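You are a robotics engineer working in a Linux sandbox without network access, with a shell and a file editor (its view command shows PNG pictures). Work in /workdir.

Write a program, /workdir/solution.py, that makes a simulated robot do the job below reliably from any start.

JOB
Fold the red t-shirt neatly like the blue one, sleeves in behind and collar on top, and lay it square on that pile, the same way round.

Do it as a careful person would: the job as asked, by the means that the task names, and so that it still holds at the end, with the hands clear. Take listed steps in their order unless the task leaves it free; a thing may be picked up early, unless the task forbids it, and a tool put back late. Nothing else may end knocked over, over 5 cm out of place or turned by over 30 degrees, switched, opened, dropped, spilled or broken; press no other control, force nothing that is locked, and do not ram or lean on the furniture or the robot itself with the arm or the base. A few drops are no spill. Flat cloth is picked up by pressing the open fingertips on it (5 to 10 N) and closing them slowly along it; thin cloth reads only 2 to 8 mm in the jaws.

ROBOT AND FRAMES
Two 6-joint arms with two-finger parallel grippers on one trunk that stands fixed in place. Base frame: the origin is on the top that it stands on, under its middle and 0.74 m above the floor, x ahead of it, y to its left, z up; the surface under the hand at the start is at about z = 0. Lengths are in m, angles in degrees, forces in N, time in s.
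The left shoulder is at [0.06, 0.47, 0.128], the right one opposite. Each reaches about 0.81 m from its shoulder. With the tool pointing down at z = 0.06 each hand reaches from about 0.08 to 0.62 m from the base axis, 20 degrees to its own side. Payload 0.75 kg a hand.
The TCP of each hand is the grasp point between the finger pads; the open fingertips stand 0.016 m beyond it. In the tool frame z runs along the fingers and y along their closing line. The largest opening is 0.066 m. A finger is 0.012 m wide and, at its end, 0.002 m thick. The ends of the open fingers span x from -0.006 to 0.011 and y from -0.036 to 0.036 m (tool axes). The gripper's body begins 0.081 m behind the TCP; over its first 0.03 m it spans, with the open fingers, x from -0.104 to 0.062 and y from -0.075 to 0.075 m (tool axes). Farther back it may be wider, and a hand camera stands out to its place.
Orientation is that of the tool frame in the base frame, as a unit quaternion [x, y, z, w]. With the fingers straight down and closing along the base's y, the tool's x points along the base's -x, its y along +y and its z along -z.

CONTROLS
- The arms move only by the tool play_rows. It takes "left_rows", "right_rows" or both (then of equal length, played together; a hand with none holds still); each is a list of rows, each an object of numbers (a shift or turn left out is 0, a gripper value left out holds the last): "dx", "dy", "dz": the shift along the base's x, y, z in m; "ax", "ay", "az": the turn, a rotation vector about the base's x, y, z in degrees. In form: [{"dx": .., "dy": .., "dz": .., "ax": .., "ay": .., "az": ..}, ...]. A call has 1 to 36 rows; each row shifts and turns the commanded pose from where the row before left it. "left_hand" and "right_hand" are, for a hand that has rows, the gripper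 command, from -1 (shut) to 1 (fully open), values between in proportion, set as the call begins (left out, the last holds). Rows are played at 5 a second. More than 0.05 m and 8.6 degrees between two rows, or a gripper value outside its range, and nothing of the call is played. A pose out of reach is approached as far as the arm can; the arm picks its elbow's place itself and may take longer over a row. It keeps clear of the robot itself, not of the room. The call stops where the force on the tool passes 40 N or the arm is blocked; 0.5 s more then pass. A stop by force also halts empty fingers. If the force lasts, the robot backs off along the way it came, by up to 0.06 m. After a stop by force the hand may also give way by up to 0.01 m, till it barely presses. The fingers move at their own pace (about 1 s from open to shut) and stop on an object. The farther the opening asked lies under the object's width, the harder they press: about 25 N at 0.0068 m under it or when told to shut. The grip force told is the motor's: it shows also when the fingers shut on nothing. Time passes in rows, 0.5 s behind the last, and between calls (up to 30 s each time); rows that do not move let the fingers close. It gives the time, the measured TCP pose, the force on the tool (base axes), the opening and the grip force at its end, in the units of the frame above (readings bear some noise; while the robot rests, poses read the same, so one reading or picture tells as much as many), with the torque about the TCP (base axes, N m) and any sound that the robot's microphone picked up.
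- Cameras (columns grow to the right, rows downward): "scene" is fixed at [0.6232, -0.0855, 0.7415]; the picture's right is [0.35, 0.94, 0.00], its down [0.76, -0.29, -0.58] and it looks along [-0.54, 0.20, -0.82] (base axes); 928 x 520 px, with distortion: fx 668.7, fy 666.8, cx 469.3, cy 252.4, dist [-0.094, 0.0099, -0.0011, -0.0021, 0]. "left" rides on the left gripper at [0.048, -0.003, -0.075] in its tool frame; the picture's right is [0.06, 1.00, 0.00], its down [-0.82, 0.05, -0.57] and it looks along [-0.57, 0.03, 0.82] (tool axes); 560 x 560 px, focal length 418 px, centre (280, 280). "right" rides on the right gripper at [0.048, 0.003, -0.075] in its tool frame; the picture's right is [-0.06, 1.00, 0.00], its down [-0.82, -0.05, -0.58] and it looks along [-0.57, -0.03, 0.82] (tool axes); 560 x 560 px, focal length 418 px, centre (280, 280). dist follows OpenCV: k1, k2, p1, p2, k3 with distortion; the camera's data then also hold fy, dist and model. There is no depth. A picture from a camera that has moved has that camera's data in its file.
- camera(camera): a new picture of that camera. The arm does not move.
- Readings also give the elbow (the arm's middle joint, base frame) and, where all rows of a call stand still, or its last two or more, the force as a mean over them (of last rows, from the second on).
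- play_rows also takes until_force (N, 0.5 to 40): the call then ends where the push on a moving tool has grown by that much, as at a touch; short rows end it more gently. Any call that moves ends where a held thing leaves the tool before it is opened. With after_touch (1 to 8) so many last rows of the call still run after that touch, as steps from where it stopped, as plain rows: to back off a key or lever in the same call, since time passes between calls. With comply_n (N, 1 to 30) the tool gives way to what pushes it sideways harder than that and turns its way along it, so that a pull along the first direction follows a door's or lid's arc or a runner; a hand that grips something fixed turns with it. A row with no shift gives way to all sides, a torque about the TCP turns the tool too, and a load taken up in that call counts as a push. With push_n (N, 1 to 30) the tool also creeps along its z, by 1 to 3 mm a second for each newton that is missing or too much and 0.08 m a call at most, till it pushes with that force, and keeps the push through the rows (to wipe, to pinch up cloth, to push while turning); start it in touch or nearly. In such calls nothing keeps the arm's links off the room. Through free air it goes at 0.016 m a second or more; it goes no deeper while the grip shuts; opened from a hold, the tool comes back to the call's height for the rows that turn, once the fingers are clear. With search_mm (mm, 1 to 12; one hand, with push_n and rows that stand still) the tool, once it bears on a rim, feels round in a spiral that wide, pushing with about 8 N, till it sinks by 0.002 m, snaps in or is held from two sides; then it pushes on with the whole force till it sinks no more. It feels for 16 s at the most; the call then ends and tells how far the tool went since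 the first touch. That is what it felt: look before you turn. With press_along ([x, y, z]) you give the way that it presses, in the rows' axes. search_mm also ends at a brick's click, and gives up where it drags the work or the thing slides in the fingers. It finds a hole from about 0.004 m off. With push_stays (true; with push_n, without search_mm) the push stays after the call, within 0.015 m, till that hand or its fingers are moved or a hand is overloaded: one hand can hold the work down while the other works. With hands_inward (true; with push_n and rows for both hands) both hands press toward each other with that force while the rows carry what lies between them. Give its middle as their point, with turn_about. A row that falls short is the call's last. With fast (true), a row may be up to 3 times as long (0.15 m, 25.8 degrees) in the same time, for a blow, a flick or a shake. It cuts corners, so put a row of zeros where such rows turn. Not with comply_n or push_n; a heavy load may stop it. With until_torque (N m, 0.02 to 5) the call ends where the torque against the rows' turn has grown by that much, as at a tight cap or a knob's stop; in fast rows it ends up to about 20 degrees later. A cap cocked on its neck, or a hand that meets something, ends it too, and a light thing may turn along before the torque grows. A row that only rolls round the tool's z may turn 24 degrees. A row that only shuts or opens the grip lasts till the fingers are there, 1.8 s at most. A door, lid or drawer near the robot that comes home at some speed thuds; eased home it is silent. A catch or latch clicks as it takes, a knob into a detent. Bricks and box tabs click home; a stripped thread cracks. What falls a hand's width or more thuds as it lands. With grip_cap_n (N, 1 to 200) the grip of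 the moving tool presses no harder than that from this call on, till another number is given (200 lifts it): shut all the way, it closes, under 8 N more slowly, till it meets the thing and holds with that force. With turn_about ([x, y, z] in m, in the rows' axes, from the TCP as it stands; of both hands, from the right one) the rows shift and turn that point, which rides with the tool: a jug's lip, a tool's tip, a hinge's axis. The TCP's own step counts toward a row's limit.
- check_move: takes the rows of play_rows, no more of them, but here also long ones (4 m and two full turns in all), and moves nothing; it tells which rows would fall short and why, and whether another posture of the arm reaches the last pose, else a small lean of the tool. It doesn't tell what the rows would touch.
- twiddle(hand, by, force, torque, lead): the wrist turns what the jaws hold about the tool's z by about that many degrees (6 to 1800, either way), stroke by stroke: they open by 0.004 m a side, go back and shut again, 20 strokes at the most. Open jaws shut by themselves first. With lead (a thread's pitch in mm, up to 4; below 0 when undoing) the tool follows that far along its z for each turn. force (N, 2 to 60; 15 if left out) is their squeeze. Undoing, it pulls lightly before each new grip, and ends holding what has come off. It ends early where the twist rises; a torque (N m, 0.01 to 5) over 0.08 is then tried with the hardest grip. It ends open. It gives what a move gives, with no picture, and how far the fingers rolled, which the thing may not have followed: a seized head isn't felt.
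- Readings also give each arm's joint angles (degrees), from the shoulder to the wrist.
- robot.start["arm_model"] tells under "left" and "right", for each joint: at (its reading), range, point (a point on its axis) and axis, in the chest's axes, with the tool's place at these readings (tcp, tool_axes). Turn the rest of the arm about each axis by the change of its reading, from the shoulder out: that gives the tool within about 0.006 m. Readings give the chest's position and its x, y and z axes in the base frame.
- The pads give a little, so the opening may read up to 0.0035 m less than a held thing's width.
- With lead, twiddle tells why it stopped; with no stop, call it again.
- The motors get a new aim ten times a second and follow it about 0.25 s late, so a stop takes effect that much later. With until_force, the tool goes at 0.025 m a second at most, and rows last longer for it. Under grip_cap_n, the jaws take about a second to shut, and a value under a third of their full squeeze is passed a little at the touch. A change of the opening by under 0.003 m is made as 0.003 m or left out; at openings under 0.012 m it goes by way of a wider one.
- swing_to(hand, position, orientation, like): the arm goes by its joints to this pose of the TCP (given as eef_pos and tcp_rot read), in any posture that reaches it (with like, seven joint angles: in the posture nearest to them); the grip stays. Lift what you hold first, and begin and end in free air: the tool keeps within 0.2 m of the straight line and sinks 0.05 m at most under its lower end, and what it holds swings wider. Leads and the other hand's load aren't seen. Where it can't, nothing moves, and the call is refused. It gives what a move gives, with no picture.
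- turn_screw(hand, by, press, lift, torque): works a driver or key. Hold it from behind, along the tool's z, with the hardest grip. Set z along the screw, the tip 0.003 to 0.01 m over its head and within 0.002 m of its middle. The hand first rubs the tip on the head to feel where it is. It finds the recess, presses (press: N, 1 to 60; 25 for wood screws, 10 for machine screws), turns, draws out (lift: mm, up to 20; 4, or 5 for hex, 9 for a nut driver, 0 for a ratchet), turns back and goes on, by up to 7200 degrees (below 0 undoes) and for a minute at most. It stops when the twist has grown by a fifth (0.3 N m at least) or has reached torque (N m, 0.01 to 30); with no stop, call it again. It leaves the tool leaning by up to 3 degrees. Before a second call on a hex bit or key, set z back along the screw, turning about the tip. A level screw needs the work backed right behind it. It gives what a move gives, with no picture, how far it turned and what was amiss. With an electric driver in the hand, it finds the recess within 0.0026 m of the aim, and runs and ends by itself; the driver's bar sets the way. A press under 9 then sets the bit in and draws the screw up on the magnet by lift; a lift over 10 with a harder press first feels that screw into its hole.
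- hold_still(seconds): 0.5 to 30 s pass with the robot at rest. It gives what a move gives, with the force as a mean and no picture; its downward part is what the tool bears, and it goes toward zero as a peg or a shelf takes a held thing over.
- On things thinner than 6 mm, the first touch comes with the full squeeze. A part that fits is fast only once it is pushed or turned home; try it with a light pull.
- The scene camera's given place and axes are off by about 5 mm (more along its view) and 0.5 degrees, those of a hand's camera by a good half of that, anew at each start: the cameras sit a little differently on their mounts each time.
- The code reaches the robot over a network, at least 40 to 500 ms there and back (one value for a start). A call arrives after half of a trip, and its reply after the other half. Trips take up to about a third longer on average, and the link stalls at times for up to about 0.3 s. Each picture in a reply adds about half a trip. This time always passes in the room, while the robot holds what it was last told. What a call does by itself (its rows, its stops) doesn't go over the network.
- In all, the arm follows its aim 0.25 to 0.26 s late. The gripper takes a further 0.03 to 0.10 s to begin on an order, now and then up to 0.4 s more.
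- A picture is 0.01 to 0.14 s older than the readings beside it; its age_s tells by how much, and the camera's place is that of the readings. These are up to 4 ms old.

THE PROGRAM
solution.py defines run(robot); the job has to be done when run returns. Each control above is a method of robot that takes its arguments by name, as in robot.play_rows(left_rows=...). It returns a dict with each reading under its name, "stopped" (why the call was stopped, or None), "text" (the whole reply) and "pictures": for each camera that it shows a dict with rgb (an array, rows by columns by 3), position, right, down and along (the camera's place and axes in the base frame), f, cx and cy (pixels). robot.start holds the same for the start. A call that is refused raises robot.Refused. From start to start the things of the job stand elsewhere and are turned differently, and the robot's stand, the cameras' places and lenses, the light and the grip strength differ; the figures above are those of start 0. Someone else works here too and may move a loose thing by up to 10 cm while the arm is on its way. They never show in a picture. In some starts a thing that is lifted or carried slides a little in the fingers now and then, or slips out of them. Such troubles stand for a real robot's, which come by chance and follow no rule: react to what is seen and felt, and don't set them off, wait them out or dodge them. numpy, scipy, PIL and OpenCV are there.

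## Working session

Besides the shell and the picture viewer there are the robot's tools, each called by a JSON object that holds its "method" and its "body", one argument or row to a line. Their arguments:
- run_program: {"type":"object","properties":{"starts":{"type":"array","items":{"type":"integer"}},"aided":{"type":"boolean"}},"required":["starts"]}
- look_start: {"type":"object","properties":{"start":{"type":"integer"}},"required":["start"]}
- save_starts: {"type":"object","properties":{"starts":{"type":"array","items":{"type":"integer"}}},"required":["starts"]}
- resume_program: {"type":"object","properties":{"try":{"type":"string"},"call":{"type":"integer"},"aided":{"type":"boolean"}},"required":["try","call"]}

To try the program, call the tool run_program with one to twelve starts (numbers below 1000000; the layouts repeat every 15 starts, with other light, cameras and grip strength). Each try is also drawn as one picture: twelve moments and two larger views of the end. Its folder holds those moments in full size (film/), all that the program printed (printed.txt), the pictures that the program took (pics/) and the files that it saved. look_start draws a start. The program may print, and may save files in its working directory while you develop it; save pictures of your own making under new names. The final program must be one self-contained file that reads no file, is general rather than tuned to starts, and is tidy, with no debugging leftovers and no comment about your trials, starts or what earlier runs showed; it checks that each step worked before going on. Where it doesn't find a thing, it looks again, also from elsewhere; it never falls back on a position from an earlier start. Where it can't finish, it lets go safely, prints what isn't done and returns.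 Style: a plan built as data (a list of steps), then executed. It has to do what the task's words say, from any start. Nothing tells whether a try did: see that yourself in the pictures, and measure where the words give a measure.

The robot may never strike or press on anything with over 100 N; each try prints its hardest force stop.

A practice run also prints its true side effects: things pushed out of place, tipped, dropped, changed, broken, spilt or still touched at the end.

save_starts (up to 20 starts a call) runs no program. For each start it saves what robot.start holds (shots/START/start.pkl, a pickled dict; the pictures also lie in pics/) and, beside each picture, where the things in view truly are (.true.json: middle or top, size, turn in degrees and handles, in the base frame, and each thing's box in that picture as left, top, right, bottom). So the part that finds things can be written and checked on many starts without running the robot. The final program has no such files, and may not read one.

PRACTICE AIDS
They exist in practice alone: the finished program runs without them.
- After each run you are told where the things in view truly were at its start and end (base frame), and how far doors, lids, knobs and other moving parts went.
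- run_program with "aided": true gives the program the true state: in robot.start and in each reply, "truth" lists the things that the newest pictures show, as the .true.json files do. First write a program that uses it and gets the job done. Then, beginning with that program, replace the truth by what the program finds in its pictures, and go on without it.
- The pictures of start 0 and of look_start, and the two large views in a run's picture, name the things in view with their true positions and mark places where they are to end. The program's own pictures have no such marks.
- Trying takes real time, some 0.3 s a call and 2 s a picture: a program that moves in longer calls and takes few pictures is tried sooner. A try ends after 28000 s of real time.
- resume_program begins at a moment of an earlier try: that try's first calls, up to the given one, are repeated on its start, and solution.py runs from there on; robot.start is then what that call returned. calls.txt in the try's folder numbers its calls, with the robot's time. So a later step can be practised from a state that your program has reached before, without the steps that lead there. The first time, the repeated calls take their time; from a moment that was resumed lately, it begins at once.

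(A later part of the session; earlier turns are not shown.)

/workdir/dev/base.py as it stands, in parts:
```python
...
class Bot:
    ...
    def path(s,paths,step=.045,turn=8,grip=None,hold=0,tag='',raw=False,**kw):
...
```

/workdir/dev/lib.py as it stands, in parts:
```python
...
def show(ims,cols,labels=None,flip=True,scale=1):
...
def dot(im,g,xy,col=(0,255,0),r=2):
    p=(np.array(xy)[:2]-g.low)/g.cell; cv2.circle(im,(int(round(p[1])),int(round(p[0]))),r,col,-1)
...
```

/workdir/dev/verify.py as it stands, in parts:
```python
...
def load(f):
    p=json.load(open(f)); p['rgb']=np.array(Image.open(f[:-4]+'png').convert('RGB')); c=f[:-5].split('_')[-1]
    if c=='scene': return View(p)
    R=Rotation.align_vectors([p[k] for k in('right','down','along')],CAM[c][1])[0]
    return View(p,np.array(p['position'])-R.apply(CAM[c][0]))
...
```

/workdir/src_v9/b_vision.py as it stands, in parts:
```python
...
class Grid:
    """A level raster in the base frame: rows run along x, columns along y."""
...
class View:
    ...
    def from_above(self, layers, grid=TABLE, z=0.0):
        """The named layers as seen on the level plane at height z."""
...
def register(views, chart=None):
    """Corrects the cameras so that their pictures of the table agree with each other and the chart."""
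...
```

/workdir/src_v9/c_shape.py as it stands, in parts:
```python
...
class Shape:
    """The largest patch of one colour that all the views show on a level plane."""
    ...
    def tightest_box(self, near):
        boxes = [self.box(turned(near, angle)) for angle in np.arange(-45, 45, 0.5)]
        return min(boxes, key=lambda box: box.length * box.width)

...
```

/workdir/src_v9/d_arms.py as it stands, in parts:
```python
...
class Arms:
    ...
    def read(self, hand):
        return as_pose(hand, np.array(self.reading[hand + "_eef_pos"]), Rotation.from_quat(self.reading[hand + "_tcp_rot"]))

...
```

View /workdir/pics/m.png

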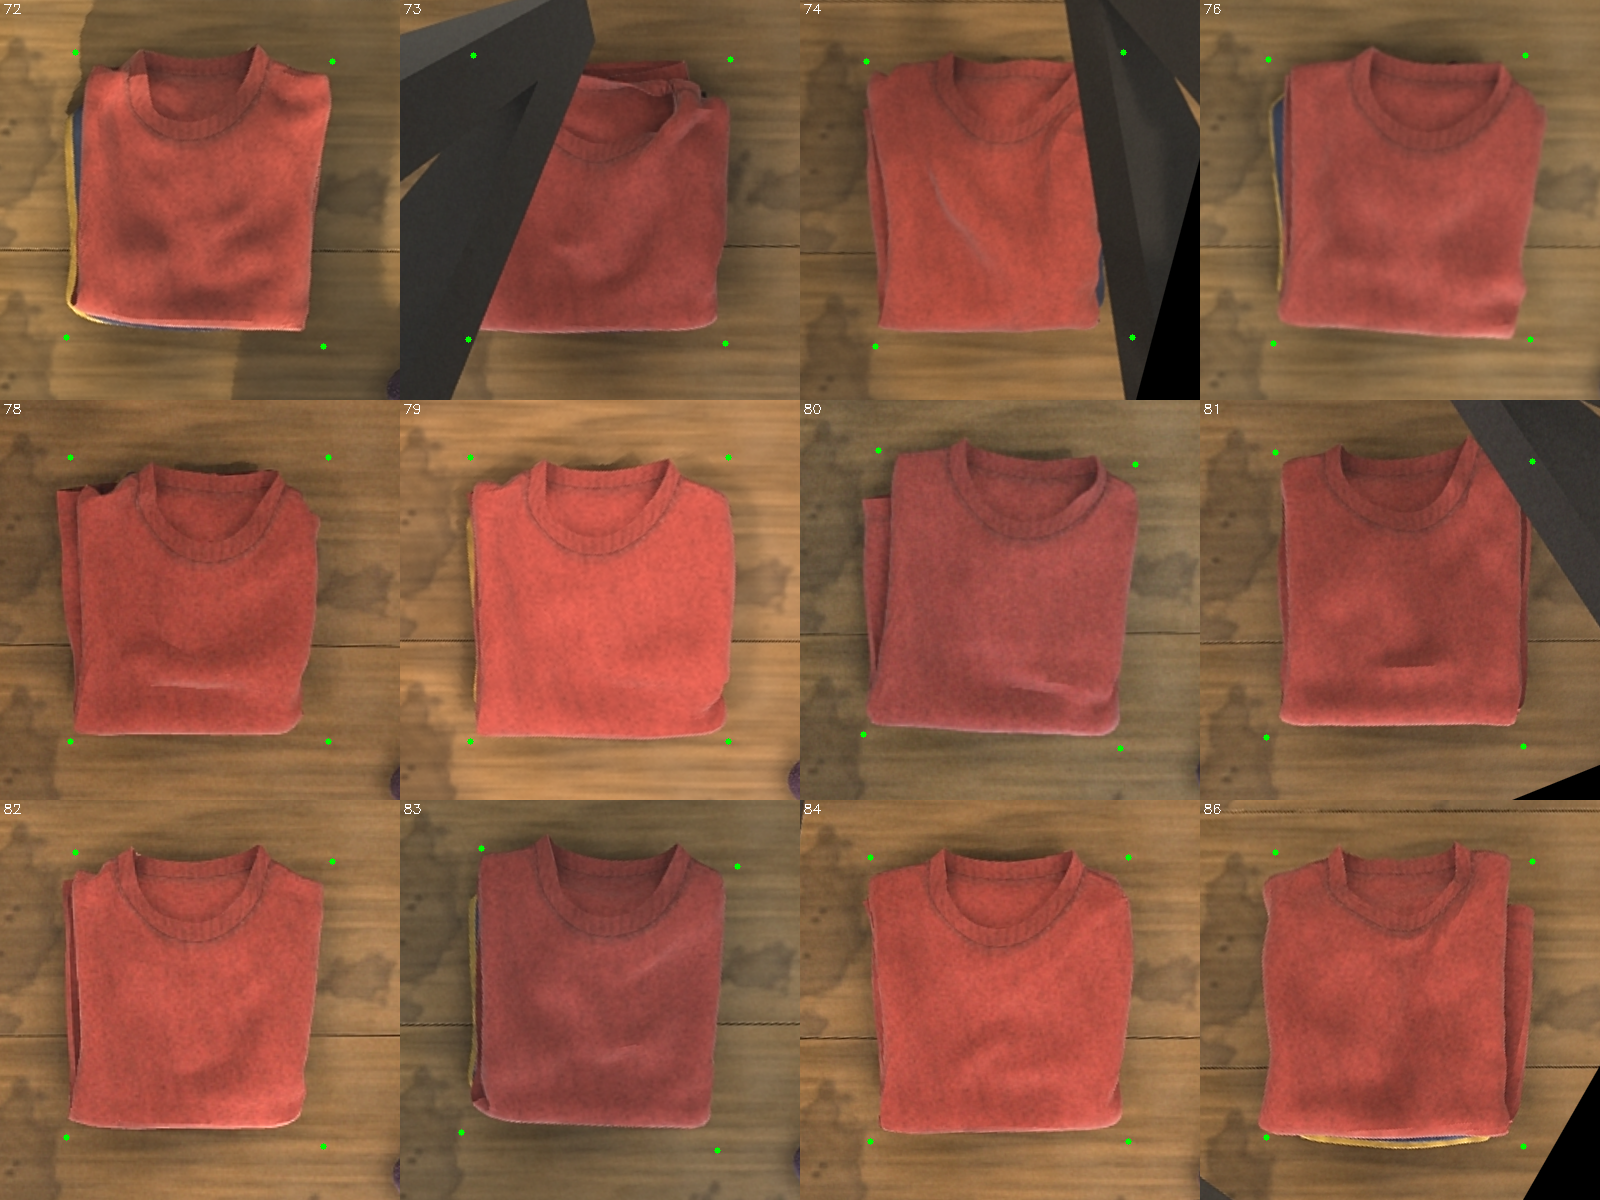

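View /workdir/runs/024_start74/film.png

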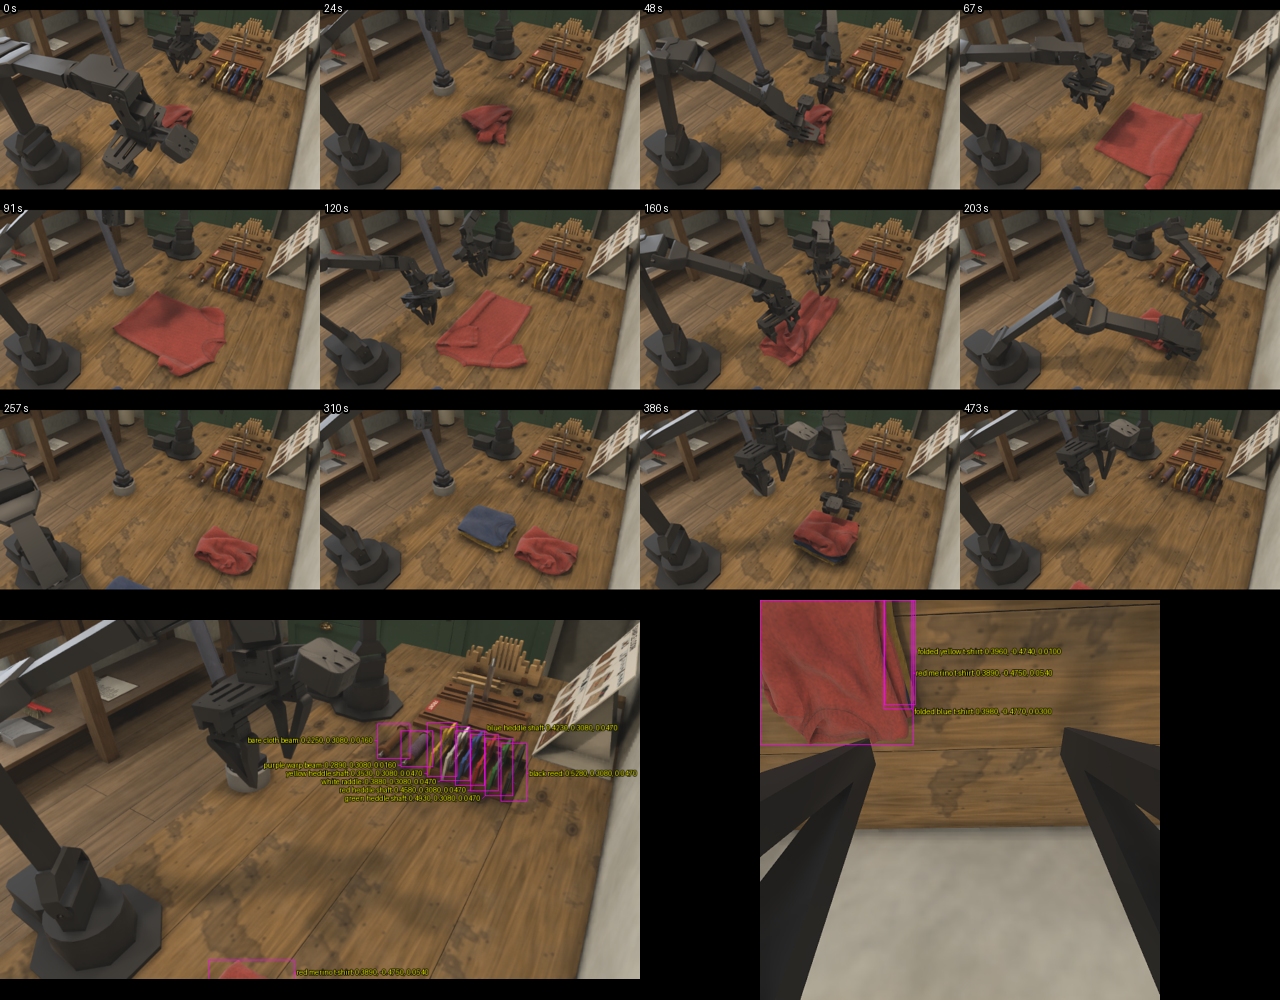

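```bash
cd /workdir/dev; cat > shear.py <<'EOF'
from lib import *
from verify import load
import os
def pairs(D):
    fs=sorted(glob.glob(D+'/pics/*_left.json')); out=[]
    for f in fs[1:]:
        g=f'{D}/pics/%03d_right.json'%(int(f.split('/')[-1][:3])+1)
        if os.path.exists(g) and json.load(open(f))['position'][2]>.4: out.append((f,g))
    return out
def stages(D):
    P=pairs(D); W=[[load(f) for f in p] for p in P[:14]]; A=[]
    for k,w in enumerate(W):
        if k<4: continue
        register(w); S=Shape(w,'red',.01); b=S.tightest_box(X)
        if b.length>.35 and b.width<.22 and S.area>.05 and S.area>.85*b.length*b.width: break
    else: return None
    return W[k:k+6]
if __name__=='__main__':
  ims=[];lab=[]
  for it in sys.argv[1:]:
    run,ss=it.split(':')
    for s in ss.split(','):
        W=stages(f'/workdir/runs/{int(run):03d}_start{s}'); register(W[0]+W[1]); register(W[2])
        S=Shape(W[0],'red',.004); b=S.tightest_box(X); c=b.middle+b.up*.1
        for k in (1,2):
            if k==2: c=Shape(W[2],'red',.015).middle
            g=Grid(c-.13,c+.13,.26/320); A=[v.from_above(('rgb',),g,.008)[0] for v in W[k]]
            im=np.ascontiguousarray(np.where((g.xy[...,1]>c[1])[...,None],A[0],A[1])*1.35)
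            if k==1:
                for q in S.outline[::3]: dot(im,g,q,r=0)
            ims.append(im); lab.append(f'{s} y{b.middle[1]:.2f} '+('fold','slid')[k-1])
  show(ims,6,lab)
EOF
python3 shear.py 24:72,79,73,74,76,83,84,78,80,82,81,86
```

```text
Traceback (most recent call last):
  File "/workdir/dev/shear.py", line 23, in <module>
    W=stages(f'/workdir/runs/{int(run):03d}_start{s}'); register(W[0]+W[1]); register(W[2])
                                                                 ~^^^
TypeError: 'NoneType' object is not subscriptable
```

```bash
cd /workdir/dev; ls ../runs/024_start72/pics | grep json | tr '\n' ' '
```

```text
000_left.json 000_right.json 000_scene.json 002_left.json 003_right.json 004_scene.json 008_right.json 012_left.json 013_right.json 027_left.json 028_right.json 032_left.json 033_right.json 047_left.json 048_right.json 052_left.json 053_right.json 067_left.json 069_right.json 073_left.json 074_right.json 088_left.json 089_right.json 093_left.json 094_right.json 106_left.json 107_right.json 110_left.json 111_right.json 123_left.json 124_right.json 128_left.json 129_right.json 135_left.json 136_right.json 139_right.json 143_right.json 153_right.json 157_right.json 161_right.json 170_right.json 173_right.json 184_right.json 186_right.json 189_left.json 190_right.json 193_left.json 194_right.json 210_left.json 211_right.json 216_right.json 225_right.json 227_right.json 233_left.json 243_right.json 245_right.json 259_right.json 273_right.json 275_right.json 
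```

```bash
cd /workdir/dev; python3 - <<'EOF'
s=open('shear.py').read()
s=s.replace("""        g=f'{D}/pics/%03d_right.json'%(int(f.split('/')[-1][:3])+1)
        if os.path.exists(g) and json.load(open(f))['position'][2]>.4: out.append((f,g))""","""        g=[g for g in (f'{D}/pics/%03d_right.json'%(int(f.split('/')[-1][:3])+j) for j in (1,2)) if os.path.exists(g)]
        if g and min(json.load(open(x))['position'][2] for x in (f,g[0]))>.4: out.append((f,g[0]))""")
open('shear.py','w').write(s)
EOF
python3 shear.py 24:72,79,73,74,76,83,84,78,80,82,81,86 && echo ok
```

```text
ok
```

View /workdir/pics/m.png

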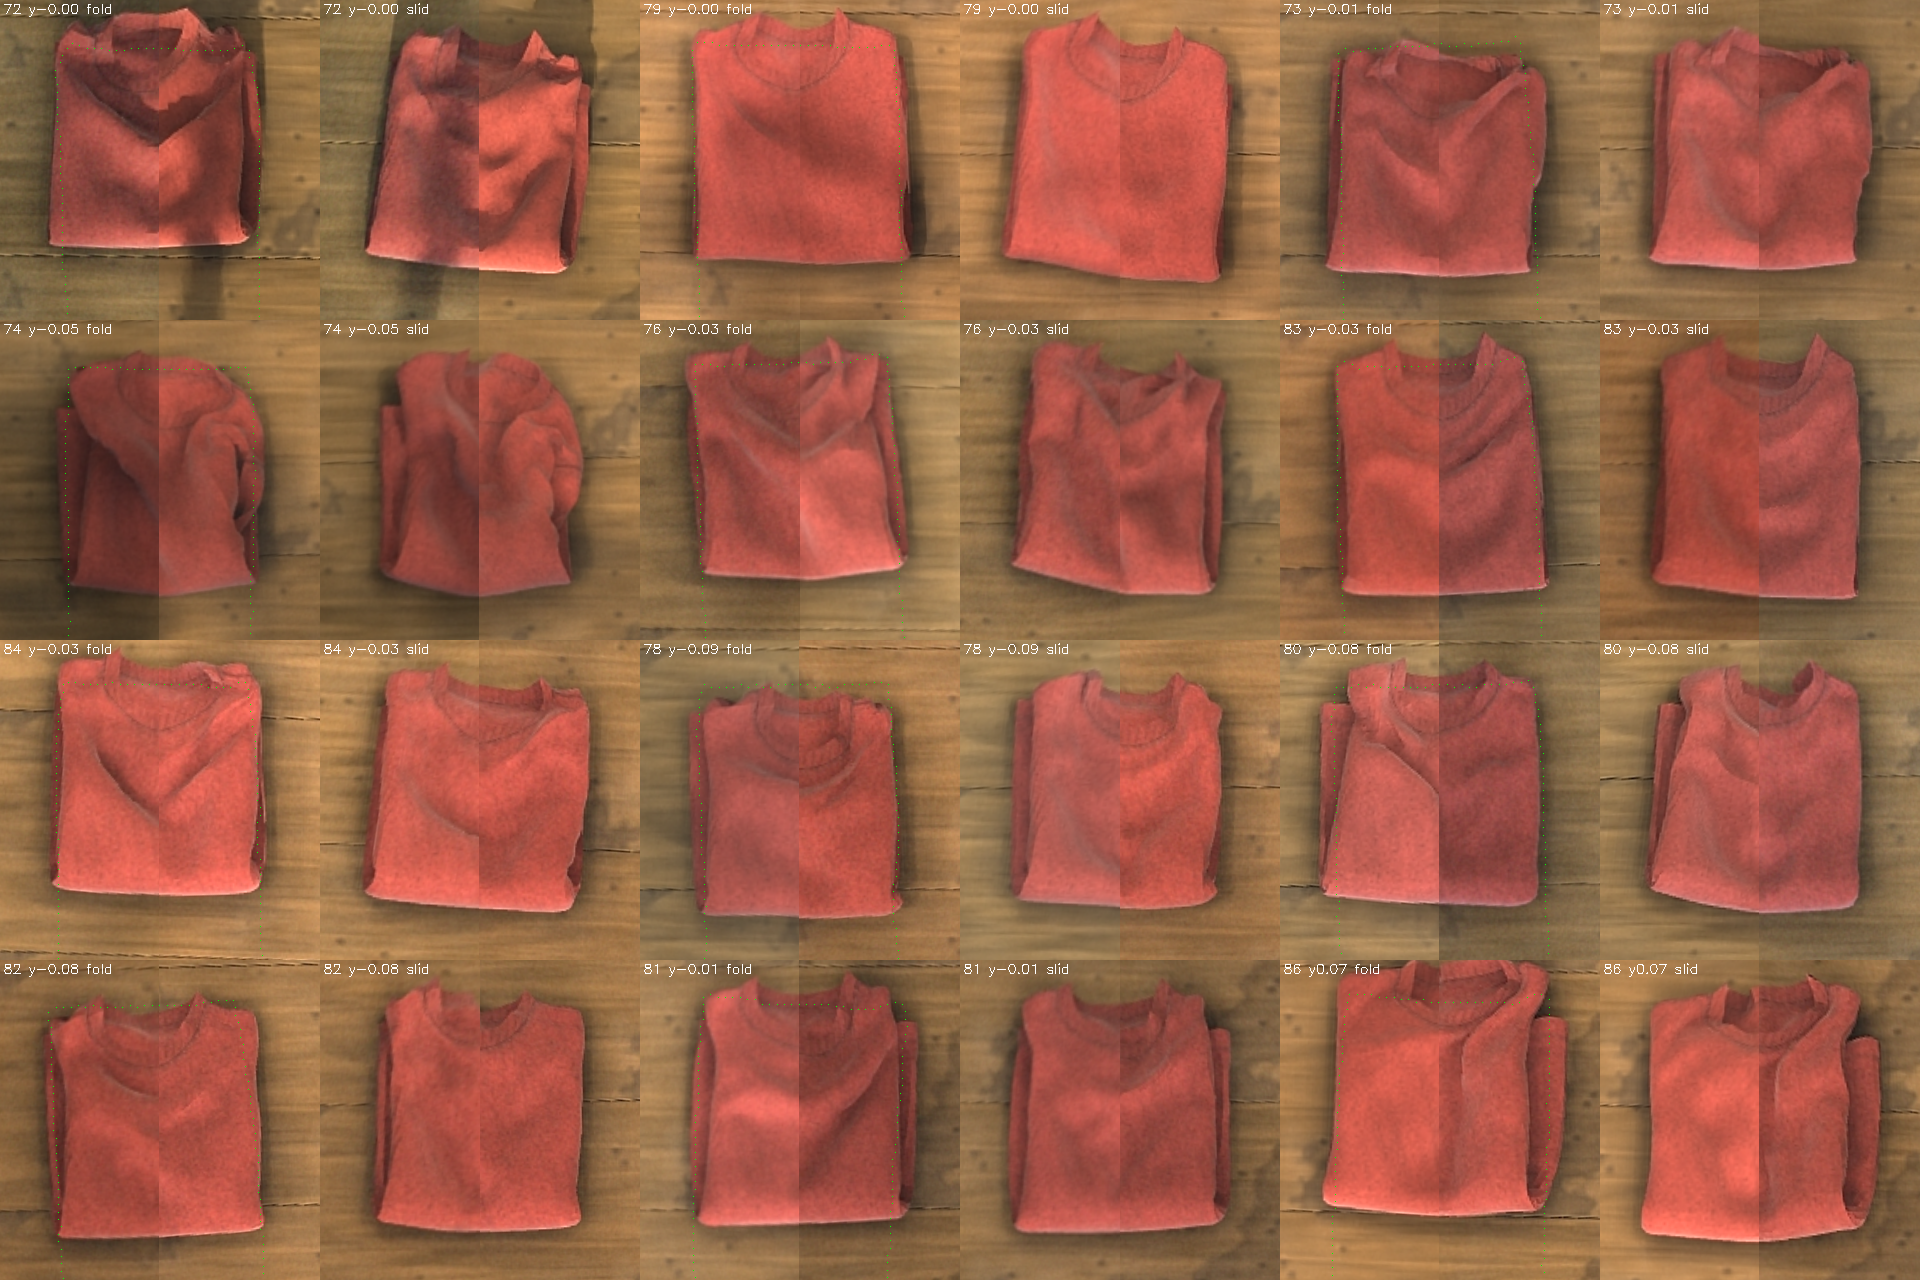

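```bash
cd /workdir; ls; wc -l src/*; cat src/f_job.py
```

```text
dev
final_v1.py
pics
runs
shots
solution.py
src
src_v1
src_v2
src_v3
src_v4
src_v5
src_v6
src_v7
src_v8
src_v9
start0
  141 src/a_geometry.py
  177 src/b_vision.py
  102 src/c_shape.py
  211 src/d_arms.py
   82 src/e_carry.py
  517 src/f_job.py
   65 src/g_plan.py
 1295 total
# ---------------------------------------------------------------- the job

SLEEVE_SPAN = 0.422     # between pinches at the two sleeve ends
BODY_WIDTH = 0.29
NECK_WIDTH = 0.092
PILE_HEIGHT = 0.041
PILE_RIM = 0.004        # the rounded edge of a folded shirt, which its patch of colour leaves out
COLLAR_SHOWS = 0.52     # seam score from which a front neckline counts as seen
TOLERANCE = 0.025       # for the size and the edges of the folded shirt
OVERHANG = 0.015        # how far anything may stick out of it

# How to pinch: the jaws' opening, the way into the cloth from the edge, what the jaws should hold, and the push.
Pinch = collections.namedtuple("Pinch", "opening inward thickness push", defaults=(0 * X, 0.001, 6))


class Eyes:
    """Finds patches of colour with the hand cameras, tied together by a chart of the table's grain."""

    def __init__(self, arms):
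        self.arms = arms
        self.grain, self.cover = np.zeros((2, *TABLE.shape), np.float32)
        self.squint = collections.defaultdict(lambda: np.zeros(2))  # how far a camera looks beside its aim

    def views_of(self, target, hands):
        arms, charted = self.arms, self.cover.any()
        arms.park([hand for hand in HANDS if hand not in hands])
        poses = {hand: view_pose(hand, target - self.squint[hand, len(hands)], len(hands) == 2) for hand in hands}
        arms.play([arms.raised(hands, 0.15), poses], step=0.07, turn=16, opening=WIDE_OPEN, fast=True)
        cameras = hands if charted else (*hands, "scene")
        views = [arms.view(camera) for camera in cameras]
        chart = self.grain / np.maximum(self.cover, 1) if charted else None
        for camera, view, ties in zip(cameras, views, register(views, chart)):
            if ties >= 20:
                grain = view.grain() * (self.cover < 4)
                self.grain += grain
                self.cover += grain != 0
                if camera in HANDS:
                    arms.calibration.learn(camera, arms.read(camera), view.fix)
        for hand, view in zip(hands, views):
            self.squint[hand, len(hands)] = np.clip(self.squint[hand, len(hands)] + view.aim() - target, -0.08, 0.08)
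        return views[:len(hands)]

    def find(self, colour, z, places, hands=HANDS):
        """Looks at the places in turn, and aims anew until all of the patch has been seen."""
        for target in places:
            views = []
            for _ in range(4):
                if len(hands) == 2:
                    target = np.clip(target, (0.2, -0.3), (0.5, 0.3))
                views += self.views_of(target, hands)
                shape = Shape(views, colour, z)
                if shape.whole or not shape.found:
                    break
                hidden = shape.unseen[np.argmax(np.linalg.norm(shape.unseen - shape.middle, axis=1))]
                target = shape.middle + 0.4 * (hidden - shape.middle)
            if shape.found:
                return shape
        raise Missed(f"the {colour} shirt is not to be seen")


class Job:
    """What is known about the table, the steps that work on it and the measures that check them."""

    def __init__(self, robot):
        self.arms = Arms(robot)
        self.eyes = Eyes(self.arms)
        self.shirt = None                   # the red shape, until it is touched
        self.bench = np.array([0.34, 0.0])  # the middle of the free part of the table
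        self.meeting = None                 # the place there to which the pile is fetched
        self.room = (-0.3, 0.3)             # how far that part goes along y
        self.whereabouts = self.bench       # where the red shirt should be
        self.up = X                         # from its hem to its collar
        self.folded_side = -X               # from its middle to the first side fold
        self.lies = "as found"              # how it was last put down in spreading it
        self.face_down = False
        self.pile = self.home = None        # the pile's box now, and before it was fetched
        self.pile_top = None                # the shape of the uppermost shirt on it
        self.seat = None                    # shift and turn of the pile under the red shirt
        self.misses = 0                     # how often the present step has been begun in vain

    # ------------------------------------------------------------ looking and measuring

    def look(self, z=0.005):
        if self.shirt is None:
            self.shirt = self.eyes.find("red", z, [self.whereabouts] + [self.bench + y * Y for y in (0, -0.3, 0.3)])
        elif self.shirt.z != z:
            self.shirt = Shape(self.shirt.views, "red", z)
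        self.whereabouts = self.shirt.middle
        return self.shirt

    def look_at_pile(self, guess):
        hand = "left" if guess[1] > 0 else "right"
        places = [guess] + [np.array([0.4, y * SIDE[hand]]) for y in (0.3, 0.6, 0.1)]
        if self.seat:
            self.pile_top = top = self.eyes.find("red", PILE_HEIGHT + 0.015, places, [hand])
            box = top.squared_box(self.pile.up)
            shift, turn = self.seat
            self.pile = self.pile._replace(middle=box.middle + turned(shift, heading(box.up)), up=turned(box.up, turn))
        else:
            self.pile_top = top = self.eyes.find("blue", PILE_HEIGHT - 0.01, places, [hand])
            expect(top.whole and top.area > 0.02, "the blue shirt is partly hidden", Missed)
            box = top.tightest_box(X)
            ups = [turned(box.up, angle) for angle in (0, 90, 180, 270)]
            up = max(ups, key=lambda up: up @ self.pile.up if self.pile else top.collar(up, box.middle)[1])
            self.pile = top.box(up, PILE_RIM)
        note("pile", self.pile)

    def lane(self, y, right, left):
        """The y nearest to this one that keeps so far from the things on the right and on the left."""
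        return np.clip(y, self.room[0] + right, self.room[1] - left)

    def hem(self):
        """The middle of the hem, the way up the shirt from there, and the body's width."""
        shirt = self.look()
        for turn in (0, 20, -20, 40, -40):
            middle, down, uneven = shirt.edge(shirt.middle, turned(-self.up, turn), 0.09)
            sides = [shirt.edge(middle - down * 0.08, turned(down, angle), 0.05) for angle in (90, -90)]
            across = unit(sides[0][1] - sides[1][1])
            width = (sides[0][0] - sides[1][0]) @ across
            note("hem", middle, down, uneven, width, [side[1:] for side in sides], shirt.area)
            square = all(abs(side[1] @ down) < 0.25 for side in sides) and max(uneven, sides[0][2], sides[1][2]) < 0.02
            if square and abs(width - BODY_WIDTH) < 0.035:
                return middle + turned(down, 90) * (((sides[0][0] + sides[1][0]) / 2 - middle) @ across), -down, width
        raise Trouble("the hem does not lie straight")

    def front(self):
        """The middles of the hem and of the neckline, and the width, of the shirt that lies open, front up."""
        middle, self.up, width = self.hem()
        collar, clarity = self.shirt.collar(self.up, middle)
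        expect((self.shirt.farthest(self.up) - middle) @ self.up > 1.2 * BODY_WIDTH, "the top of the shirt is turned in")
        self.face_down = clarity < COLLAR_SHOWS
        note("clarity", clarity)
        expect(not self.face_down, "the front of the collar does not show")
        return middle, collar, width

    def lies_even(self):
        middle, collar, width = self.front()
        across, top, slack = turned(self.up, 90), self.shirt.farthest(self.up), 0.006 * self.misses
        drops = [(top - self.shirt.rim_from(middle + across * width * side, self.up)) @ self.up for side in (0.4, -0.4)]
        note("front", "skew", (collar - middle) @ across, drops)
        expect(max(drops) < 0.055 + slack and abs((collar - middle) @ across) < 0.02 + slack, "the shirt lies askew")
        expect(BODY_WIDTH - width < 0.015 + 2 * slack, "the shirt lies in folds")

    def first_fold(self):
        """The middle of the folded edge, the way across the shirt from there, and how far off the neck lies."""
        shirt, half = self.look(), self.pile.width / 2
        edge, outward, uneven = shirt.edge(shirt.tightest_box(X).middle, self.folded_side, 0.12)
        self.up = turned(outward, 90) * np.sign(turned(outward, 90) @ self.up)
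        seam, beyond, _ = shirt.edge(edge - self.up * 0.1 - outward * 0.1, -outward, 0.06)
        waist = (edge - seam) @ outward - BODY_WIDTH / 2
        neck = (edge - shirt.farthest(self.up - 0.25 * outward)) @ outward - NECK_WIDTH / 2
        note("side1", edge, outward, uneven, "waist", waist, "neck", neck, "taper", beyond @ self.up)
        expect(uneven < 0.025 and abs(beyond @ self.up) < 0.25, "the first side fold is crooked")
        expect(abs(waist - half) < 0.022, "the first side fold is too wide or too narrow")
        return edge, -outward, np.clip(neck, waist - 0.02, waist + 0.025)

    def neat(self, box, fill):
        """Checks that the folded shirt is as wide as the pile and fills its box."""
        note("neat", box.middle, heading(box.up), box[2:], "fill", self.shirt.area / box.length / box.width)
        expect(abs(box.width - self.pile.width) < TOLERANCE, "the folded shirt is not as wide as the pile")
        expect(self.shirt.area > fill * box.length * box.width, "the folded shirt is not square")
        return box

    def strip(self):
        return self.neat(self.look(0.01).tightest_box(self.up), 0.8)

    def packet(self, floor=0.0):
        shirt = self.look(floor + 0.015)
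        box = self.neat(shirt.squared_box(self.up), 0.78)
        self.up = box.up
        expect(abs(box.length - self.pile.length) < TOLERANCE, "the folded shirt is not as long as the pile")
        return box

    def room_made(self):
        middle, up, _, _ = self.packet()
        gap = self.shirt.farthest(-X)[0] - self.meeting[0] - self.pile.length / 2
        in_line = abs(middle[1] - self.meeting[1]) < 0.04 and abs(heading(up)) < 12 + 6 * self.misses
        expect(gap > 0.016 and in_line, "the shirt does not lie beyond the place for the pile")

    def pile_in_line(self):
        expect(abs(self.pile.middle[0] - self.meeting[0]) < 0.032, "the pile would run into the shirt")

    def pile_near(self):
        expect(all(abs(self.pile.middle - self.meeting) < (0.028, 0.04)), "the pile is not within reach")

    def on_pile(self):
        self.pile_top, pile = self.look(PILE_HEIGHT + 0.015), self.pile
        box = self.pile_top.squared_box(self.up)
        self.seat = turned(pile.middle - box.middle, -heading(box.up)), heading(pile.up) - heading(box.up)
        self.packet(PILE_HEIGHT)
        square = self.shirt.box(pile.up)
        beside = turned(square.middle - pile.middle, -heading(pile.up))
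        collar, clarity = self.shirt.collar(box.up, box.middle)
        note("laid", beside, heading(box.up) - heading(pile.up), square[2:], "collar", (collar - box.middle) @ turned(box.up, 90), clarity, "over", self.shirt.overhang(box))
        edges_apart = abs(beside) + abs(np.subtract(square[2:], pile[2:])) / 2
        expect(clarity > 0.8 * COLLAR_SHOWS, "the collar is not on top")
        expect(abs((collar - box.middle) @ turned(box.up, 90)) < TOLERANCE, "the collar is not in the middle")
        expect(edges_apart.max() < TOLERANCE, "the shirt is not square on the pile")
        expect(self.shirt.overhang(box) < OVERHANG, "something sticks out")
        self.pile_covered()

    def pile_covered(self):
        box = self.pile_top.squared_box(self.pile.up)
        bare = box.beyond(Shape(self.pile_top.views, "blue", PILE_HEIGHT).outline)
        note("bare", bare.min(), bare.max(), box[2:])
        expect(not bare.min() < TOLERANCE < bare.max(), "the shirt does not cover the pile")

    def pile_home(self):
        if self.home:
            note("home", self.pile.middle - self.home.middle, heading(self.pile.up) - heading(self.home.up))
            allowed = min(0.01 + 0.005 * self.misses, 0.035)
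            expect(np.linalg.norm(self.pile.middle - self.home.middle) < allowed, "the pile is not in its place")
            expect(abs(wrap(heading(self.pile.up) - heading(self.home.up))) < 25, "the pile stands askew")
        self.home = None

    # ------------------------------------------------------------ handling

    def inset(self, depth):
        """How far inside an edge to pinch: deeper after each miss."""
        return depth + 0.003 * min(self.misses, 3)

    def approach(self, shape, poses, opening):
        self.arms.hover(poses, opening)
        if self.misses < 2:
            expect(not any(shape.has_moved(self.arms.view(hand)) for hand in poses), "something has been moved", Missed)

    def take(self, grasps, pinch):
        """Pinches the shirt; a hand that has caught too little of it pinches again, farther in."""
        arms, shirt, self.shirt = self.arms, self.shirt, None
        grasps = {hand: pose + np.r_[0, 0, 0, 0, 2 * pinch.inward] for hand, pose in grasps.items()}
        self.approach(shirt, grasps, pinch.opening)
        arms.pinch(grasps, pinch.push)
        again = {hand: shifted(pose, 0.007 * pinch.inward)
                 for hand, pose in grasps.items() if not arms.holds(hand, pinch.thickness)}
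        if again and pinch.inward.any():
            arms.play([arms.moved(again)], opening=pinch.opening)
            arms.play([{hand: shifted(pose, up=0.035) for hand, pose in again.items()}])
            arms.pinch(again, pinch.push)
        if not all(map(arms.holds, grasps)):
            arms.let_go(grasps, 0 * X, pinch.opening)
            raise Missed("a pinch caught no cloth")

    def carry(self, grasps, pinch, legs, ahead, release=0.02, step=0.04):
        """Pinches with both hands, takes them along the legs' stations and lets go."""
        self.take(grasps, pinch)
        for leg in legs:
            self.arms.play([kept_apart(at.poses(grasps)) for at in leg], step=step, pause=2 if leg[-1].z > 0.2 else 0)
            expect(all(map(self.arms.holds, HANDS)), "the cloth slipped out")
        self.arms.let_go(HANDS, ahead, release)

    def fold_over(self, spots, pinch, goals, ahead, thickness, inward):
        """Takes two spots of an edge over the shirt and lays them down at their goals."""
        legs = [[Swing(goals, angle, 0.004 + thickness * angle / 180, tilt) for angle, tilt in leg]
                for leg in (((25, 0), (50, 0), (80, 0)), ((110, 10), (135, 20), (160, 25), (180, 25)))]
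        self.carry(choose_grasps(spots, legs, inward, ahead), pinch, legs, ahead, step=0.032)

    def slide(self, box, apart, goal, spin, opening):
        """Presses on the shirt to both sides of its middle and slides that to the goal, turned by spin."""
< truncated lines 286-295 >
..., spin * part), yaw + spin * part)
        route = [kept_apart(poses) for poses in route]
        shirt, self.shirt = self.shirt, None
        self.approach(shirt, route[0], opening)
        self.arms.rub(route, 4)
        self.up, self.whereabouts = turned(self.up, spin), goal

    def trail(self, hand):
        """Lets the shirt hang from one hand and draws it out on the free table."""
        self.arms.park([other for other in HANDS if other != hand])
        side, y, here = SIDE[hand], self.bench[1], self.arms.pose(hand)
        if self.home:
            places = [(0.54, self.lane(-0.05, 0.16, 0.24), z) for z in (0.45, 0.06)]
        else:
            places = [(0.53, y + side * 0.2, 0.6), (0.22, y - side * 0.14, 0.08), (0.17, y - side * 0.19, 0.015)]
        route = [{hand: np.r_[place, here[3], 0, 0]} for place in [(*here[:2], 0.3)] + places]
        self.whereabouts = np.mean(places, axis=0)[:2]
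        self.arms.play(route[:2], step=0.04, pause=4)
        self.arms.play(route[2:], step=0.04)
        self.arms.let_go([hand], 0 * X, 0.04)

    def draw_out(self, spot, floor=0.0):
        hand = "left" if spot[1] + self.bench[1] > 0 else "right"
        self.arms.park([other for other in HANDS if other != hand])
        self.take({hand: pinch_pose(hand, spot, heading(spot - SHOULDER[hand][:2]), floor=floor)}, Pinch(0.032))
        self.trail(hand)

    def free_hands(self):
        """Lays down what the hands still hold and lifts them."""
        holding = sorted(filter(self.arms.holds, HANDS), key=lambda hand: -SIDE[hand] * self.bench[1])[:1]
        others = [hand for hand in HANDS if hand not in holding]
        self.arms.play([self.arms.moved(others)], opening=WIDE_OPEN)
        self.arms.play([self.arms.raised(others, 0.15)])
        for hand in holding:
            self.trail(hand)

    def push_pile(self, goals, up):
        """Slides the pile by its lowest shirt toward the first of the goals for which a hand gets behind it."""
        run_up = 0.022 + 0.003 * self.misses
        routes = [route for route in (pushing_route(self.pile, goal, up, run_up) for goal in goals) if len(route) > 1]
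        expect(routes, "no hand gets behind the pile")
        route = routes[0]
        (hand, start), = route[0].items()
        back = unit((start - route[-1][hand])[:2])
        self.arms.park([other for other in HANDS if other != hand])
        with contextlib.suppress(Trouble):
            self.approach(self.pile_top, route[0], WIDE_OPEN)
            self.arms.skim(route, 0.011)
        reached = self.pile.middle + (self.arms.pose(hand) - start)[:2] + back * run_up
        self.arms.play([self.arms.moved([hand], back * 0.02, 0.012), self.arms.moved([hand], back * 0.03, 0.1)])
        self.look_at_pile(reached)

    # ------------------------------------------------------------ steps

    def survey(self):
        first = [self.arms.view(camera, picture) for camera, picture in self.arms.robot.start["pictures"].items()]
        red = max((Shape([view], "red", 0.02) for view in first), key=lambda shape: shape.area)
        self.shirt, self.whereabouts = None, red.middle if red.found else self.bench
        views = self.look().views
        blue = max((Shape([view], "blue", PILE_HEIGHT) for view in views), key=lambda shape: shape.area)
        self.look_at_pile(blue.middle if blue.found else self.bench + Y * (0.4 if self.misses % 2 else -0.4))
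        bare = np.any([np.any(view.from_above(("wood", "red")), axis=0) for view in views + self.pile_top.views], axis=0)
        things = TABLE.xy[morph(~bare, cv2.MORPH_OPEN, 4) & (abs(TABLE.xy[..., 0] - 0.36) < 0.17)][:, 1]
        y = self.shirt.middle[1]
        self.room = things[things < y - 0.1].max(initial=-0.6), things[things > y + 0.1].min(initial=0.6)
        self.bench = np.array([0.34, self.lane(-0.05 if self.room[0] < -0.26 else 0.05, 0.25, 0.255)])
        self.meeting = np.array([0.295, self.lane(np.sign(self.pile.middle[1]) * 0.1, 0.18, 0.24)])

    def room_to_work(self):
        note("room", self.room, self.bench)
        expect(self.room[1] - self.room[0] > SLEEVE_SPAN, "there is no room to spread the shirt")

    def clear_bench(self):
        """After a setback: takes the shirt off the fetched pile and pushes that back."""
        if self.home:
            self.seat = None
            shirt = self.look(PILE_HEIGHT)
            cells = TABLE.xy[morph(shirt.mask, cv2.MORPH_ERODE, 6)]
            beyond = self.pile.beyond(cells)
            if beyond.min() < 0:
                self.draw_out(cells[beyond.argmin()], PILE_HEIGHT)
            self.look_at_pile(self.pile.middle)
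            self.shirt = None
            self.return_pile()

    def stretch_out(self, spots, span, away=False):
        """Lifts the shirt by two spots, draws them so far apart and lays it out, toward the robot or away from it."""
        spin, y = spin_to(spots, X), self.lane(self.bench[1], 0.25, 0.28)
        if away:
            path = (0.3, 0.32, 30), (0.25, 0.31, 30), (0.27, 0.266, 30), (0.43, 0.106, 30), (0.51, 0.045, 8)
        else:
            path = (0.45, 0.32, 30), (0.5, 0.31, 30), (0.48, 0.266, 30), (0.28, 0.066, 30), (0.21, 0.016, 30)
        spans = max(0.29, span_of(spots) - 0.01), span, span - 0.003, span - 0.003, span - (0.015 if away else 0.003)
        stations = [Station((x, y), z, spin, span=wide, inward=lean) for (x, z, lean), wide in zip(path, spans)]
        legs = [Station(sum(spots.values()) / 2, 0.11, inward=24)] + stations[:2], stations[2:]
        self.carry(choose_grasps(spots, legs, 24), Pinch(0.045), legs, 0 * X, release=0.04)
        self.whereabouts, self.up, self.face_down = np.array([0.38 if away else 0.34, y]), X if away else -X, not away

    def spread(self):
        """Stretches the shirt between the sleeve ends that stick out, or else works toward them tip by tip."""
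        shirt = self.look(0.008)
        rim = shirt.outline
        if self.lies == "as found":
            lines = rim[:, None] - rim
            breadth = np.linalg.norm(lines, axis=2) + 0.15 * lines[..., 1]
            tips = rim[list(np.unravel_index(breadth.argmax(), breadth.shape))]
        else:
            reach = np.min([np.linalg.norm(rim - SHOULDER[hand][:2], axis=1) for hand in HANDS], axis=0)
            far = rim[np.argmax(rim[:, 0] - 5 * np.maximum(reach - 0.69, 0))]
            tips = far, shirt.farthest_from(far)
        first, second = (shirt.inside_tip(tip, self.inset(0.017 if self.lies == "as found" else 0.009)) for tip in tips)
        spots = between_hands(first, second)
        span = span_of(spots)
        note("tips", self.lies, span, shirt.area)
        if self.lies == "as found":
            self.stretch_out(spots, SLEEVE_SPAN, away=True)
            self.lies = "anyhow"
        elif self.lies == "stretched" and shirt.area > 0.062:
            self.stretch_out(spots, SLEEVE_SPAN)
        elif self.lies == "drawn by a tip" and span > 0.36:
            self.stretch_out(spots, min(span + 0.03, max(span, SLEEVE_SPAN)))
            self.lies = "stretched"
        else:
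            self.draw_out(first)
            self.lies = "drawn out" if self.lies == "anyhow" else "drawn by a tip"

    def lay_flat(self):
        """Hangs the shirt from its hem corners and lays it out, turned over if it lies face down."""
        middle, up, _ = self.hem()
        self.lies = "anyhow"
        y, across = self.bench[1], turned(up, 90)
        corners = (self.shirt.rim_from(middle + up * 0.016, side) - up * 0.016 - side * 0.015 for side in (across, -across))
        spots = between_hands(*(corner + up * self.inset(0.016) for corner in corners))
        spin, span = spin_to(spots, X), span_of(spots) - 0.002
        back = np.sign(up[0]) * (-1 if self.face_down else 1)
        lift = [Station(middle + up * 0.03, 0.065), Station((0.345 - np.sign(up[0]) * 0.015, y), 0.255, span=span)]
        lift += [Station((0.345 + back * out, y), 0.385, spin, span=span) for out in (0.11, 0.205)]
        tilt = X * (30 * max(back, 0) if self.face_down else -20 * back)
        lay = [Station((0.345 + back * out, y), z, spin, part * tilt, span)
               for out, z, part in ((0.172, 0.348, 0), (-0.13, 0.055, 0.7), (-0.187, 0.008, 1))]
        self.carry(choose_grasps(spots, [lift, lay], 12), Pinch(0.048, up, 0.0023), [lift, lay], -back * X)
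        self.up, self.face_down, self.whereabouts = back * X, False, self.bench

    def fold_first_side(self):
        """Hangs the shirt from one fold line, turns it crosswise and lays it face down with that side on top."""
        middle, collar, width = self.front()
        up = unit(collar - middle)
        hands = HANDS if self.bench[1] > 0 else HANDS[::-1]
        side = turned(up, -90 * SIDE[hands[0]] * np.sign(up[0]))
        inside = (middle + collar) / 2 + side * (self.pile.width / 2)
        high, low = (self.shirt.rim_from(inside - side * gathered, end) - end * self.inset(0.026)
                     for end, gathered in ((up, 0.003), (-up, (BODY_WIDTH - width) / 2)))
        spots = dict(zip(hands, (high, low)))
        spin = spin_to(spots, X)
        ahead = -X * np.sign(turned(side, spin)[0])
        start, centre = (low + high) / 2, np.array([0.35, self.lane(0.02 * SIDE[hands[0]], 0.22, 0.27)])
        top, end = centre - ahead * 0.205, centre + ahead * 0.155
        lift = [Station(start - side * 0.02, 0.065), Station((start + centre * X) / 2, 0.285),
                Station(centre * (1, 0.5), 0.38, spin * 0.3), Station(centre, 0.38, spin * 0.65),
                Station(centre - ahead * 0.11, 0.38, spin), Station(top, 0.372, spin)]
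        lay = [Station(top + ahead * 0.01, 0.32, spin), Station(top + ahead * 0.065, 0.235, spin),
               Station(end - ahead * 0.06, 0.055, spin, -15 * ahead), Station(end - ahead * 0.01, 0.009, spin, -30 * ahead)]
        legs = [[at._replace(span=span_of(spots) + 0.013) for at in leg] for leg in (lift, lay)]
        self.carry(choose_grasps(spots, legs, 0), Pinch(0.05), legs, ahead * 0.7)
        self.up, self.folded_side, self.whereabouts = turned(up, spin), ahead, centre

    def fold_second_side(self):
        """Folds the other side over by its hem corner and the end of its sleeve."""
        edge, out, neck = self.first_fold()
        tips = (self.shirt.farthest(out + lean * self.up) for lean in (-1, 0.4))
        corner, cuff = (self.shirt.inside_tip(tip, self.inset(0.018)) for tip in tips)
        hinge = edge @ out + self.pile.width + 0.6 * (neck - self.pile.width / 2) + 0.0105
        flap = max(corner @ out - hinge + 0.012, 0.04)  # a narrower one would spring open
        goals = between_hands(corner - 2 * out * flap, cuff - 2 * out * (cuff @ out - hinge))
        self.fold_over(between_hands(corner, cuff), Pinch(0.036, -out), goals, -out, 0.006, 6)
        self.whereabouts = edge + out * neck

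    def turn_lengthwise(self):
        """Turns the strip on the table till its collar points to the robot."""
        box = self.strip()
        self.up, goal = box.up, np.array([0.32, self.lane(0.0, 0.18, 0.23)])
        self.slide(box, box.up * (box.length / 2 - 0.05), goal, wrap(180 - heading(box.up)), WIDE_OPEN)

    def spots_at_end(self, box, end, depth, inset):
        """Two spots so deep inside one end of the folded shirt and so far from its sides."""
        inside = box.middle + end * (box.length / 2 - 0.06)
        left, right = (self.shirt.edge(inside, turned(end, angle), 0.03)[0] for angle in (90, -90))
        half = turned(end, 90) * max(np.linalg.norm(left - right) / 2 - inset, 0.056)
        pair = [(left + right) / 2 + side for side in (half, -half)]
        out = np.mean([(self.shirt.rim_from(spot, end) - spot) @ end for spot in pair]) - self.inset(depth)
        return between_hands(*(spot + end * out for spot in pair))

    def fold_across(self):
        """Folds the shoulders over on to the hem."""
        middle, down, length, _ = box = self.strip()
        spots = self.spots_at_end(box, down, 0.018, 0.022)
        landing = self.spots_at_end(box, -down, 0.032, 0.03)
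        shift = (sum(landing.values()) - sum(spots.values())) / 2
        goals = {hand: spot + shift for hand, spot in spots.items()}
        self.fold_over(spots, Pinch(0.046, -down, 0.0027), goals, -down, 0.012, 0)
        self.up, self.whereabouts = -down, middle - down * length / 4

    def slide_aside(self):
        """Slides the folded shirt beyond the place where the pile is to stand."""
        box = self.packet()
        goal = self.meeting + X * (self.pile.length / 2 + 0.051 + box.length / 2)
        self.slide(box, 0.05 * turned(box.up, 90), goal, -heading(box.up), 0.02)

    def line_up_pile(self):
        """Brings the pile so near the robot that it will pass the folded shirt."""
        before = self.pile
        self.look_at_pile(before.middle)
        put_elsewhere = np.linalg.norm(self.pile.middle - before.middle) > 0.03
        self.home = self.home or (self.pile if put_elsewhere else before)
        beside = np.sign(self.pile.middle[1] - self.meeting[1]) * (self.pile.width + 0.027)
        self.push_pile([self.meeting + (0.01, beside)], X)

    def fetch_pile(self):
        self.push_pile([self.meeting], X)

    def lay_on_pile(self):
        """Lifts the folded edge and draws the shirt up on to the pile by it."""
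        self.shirt = None
        box, pile = self.packet(), self.pile
        spots = self.spots_at_end(box, -box.up, 0.011, 0.024)
        start, spin = sum(spots.values()) / 2, spin_to(spots, pile.up)
        creep = 0.014 * (self.home.middle - pile.middle)  # of the shirt on the pile while that is pushed home
        end = pile.middle - creep - pile.up * (box.length / 2 - 0.027)
        top = 0.6 * start + 0.4 * end
        path = [(start - pile.up * 0.005, -0.01, 0, 0), (start - pile.up * 0.02, 0.025, 0.3, 5),
                (top, 0.09, 1, 20), (top, 0.09, 1, 20),
                (end + pile.up * 0.08, 0.08, 1, 20), (end + pile.up * 0.04, 0.045, 1, 20), (end, 0.015, 1, 20)]
        legs = [[Station(place, PILE_HEIGHT + z, part * spin, tilt * pile.up, span_of(spots) - 0.002, None)]
                for place, z, part, tilt in path]
        self.carry(choose_grasps(spots, legs, 0), Pinch(0.04, box.up, 0.0035, 8), legs, -pile.up, step=0.02, release=0.025)
        self.up, self.whereabouts = pile.up, pile.middle

    def return_pile(self):
        """Pushes the pile out into line with its place and then home; on a long way it halts short, to aim anew."""
        home, here = self.home.middle, self.pile.middle
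        out, along = home - here
        goals = [here + (out + 0.008) * X] if out > 0.025 else []
        goals.append(home + (0.008, -0.12 * np.sign(along)) if abs(along) > 0.2 else home)
        if out > 0.035:
            goals.append(np.array([home[0], self.meeting[1]]))
        with contextlib.suppress(Trouble):
            self.push_pile(goals, self.home.up)

    def inspect(self):
        self.look_at_pile(self.pile.middle)
```

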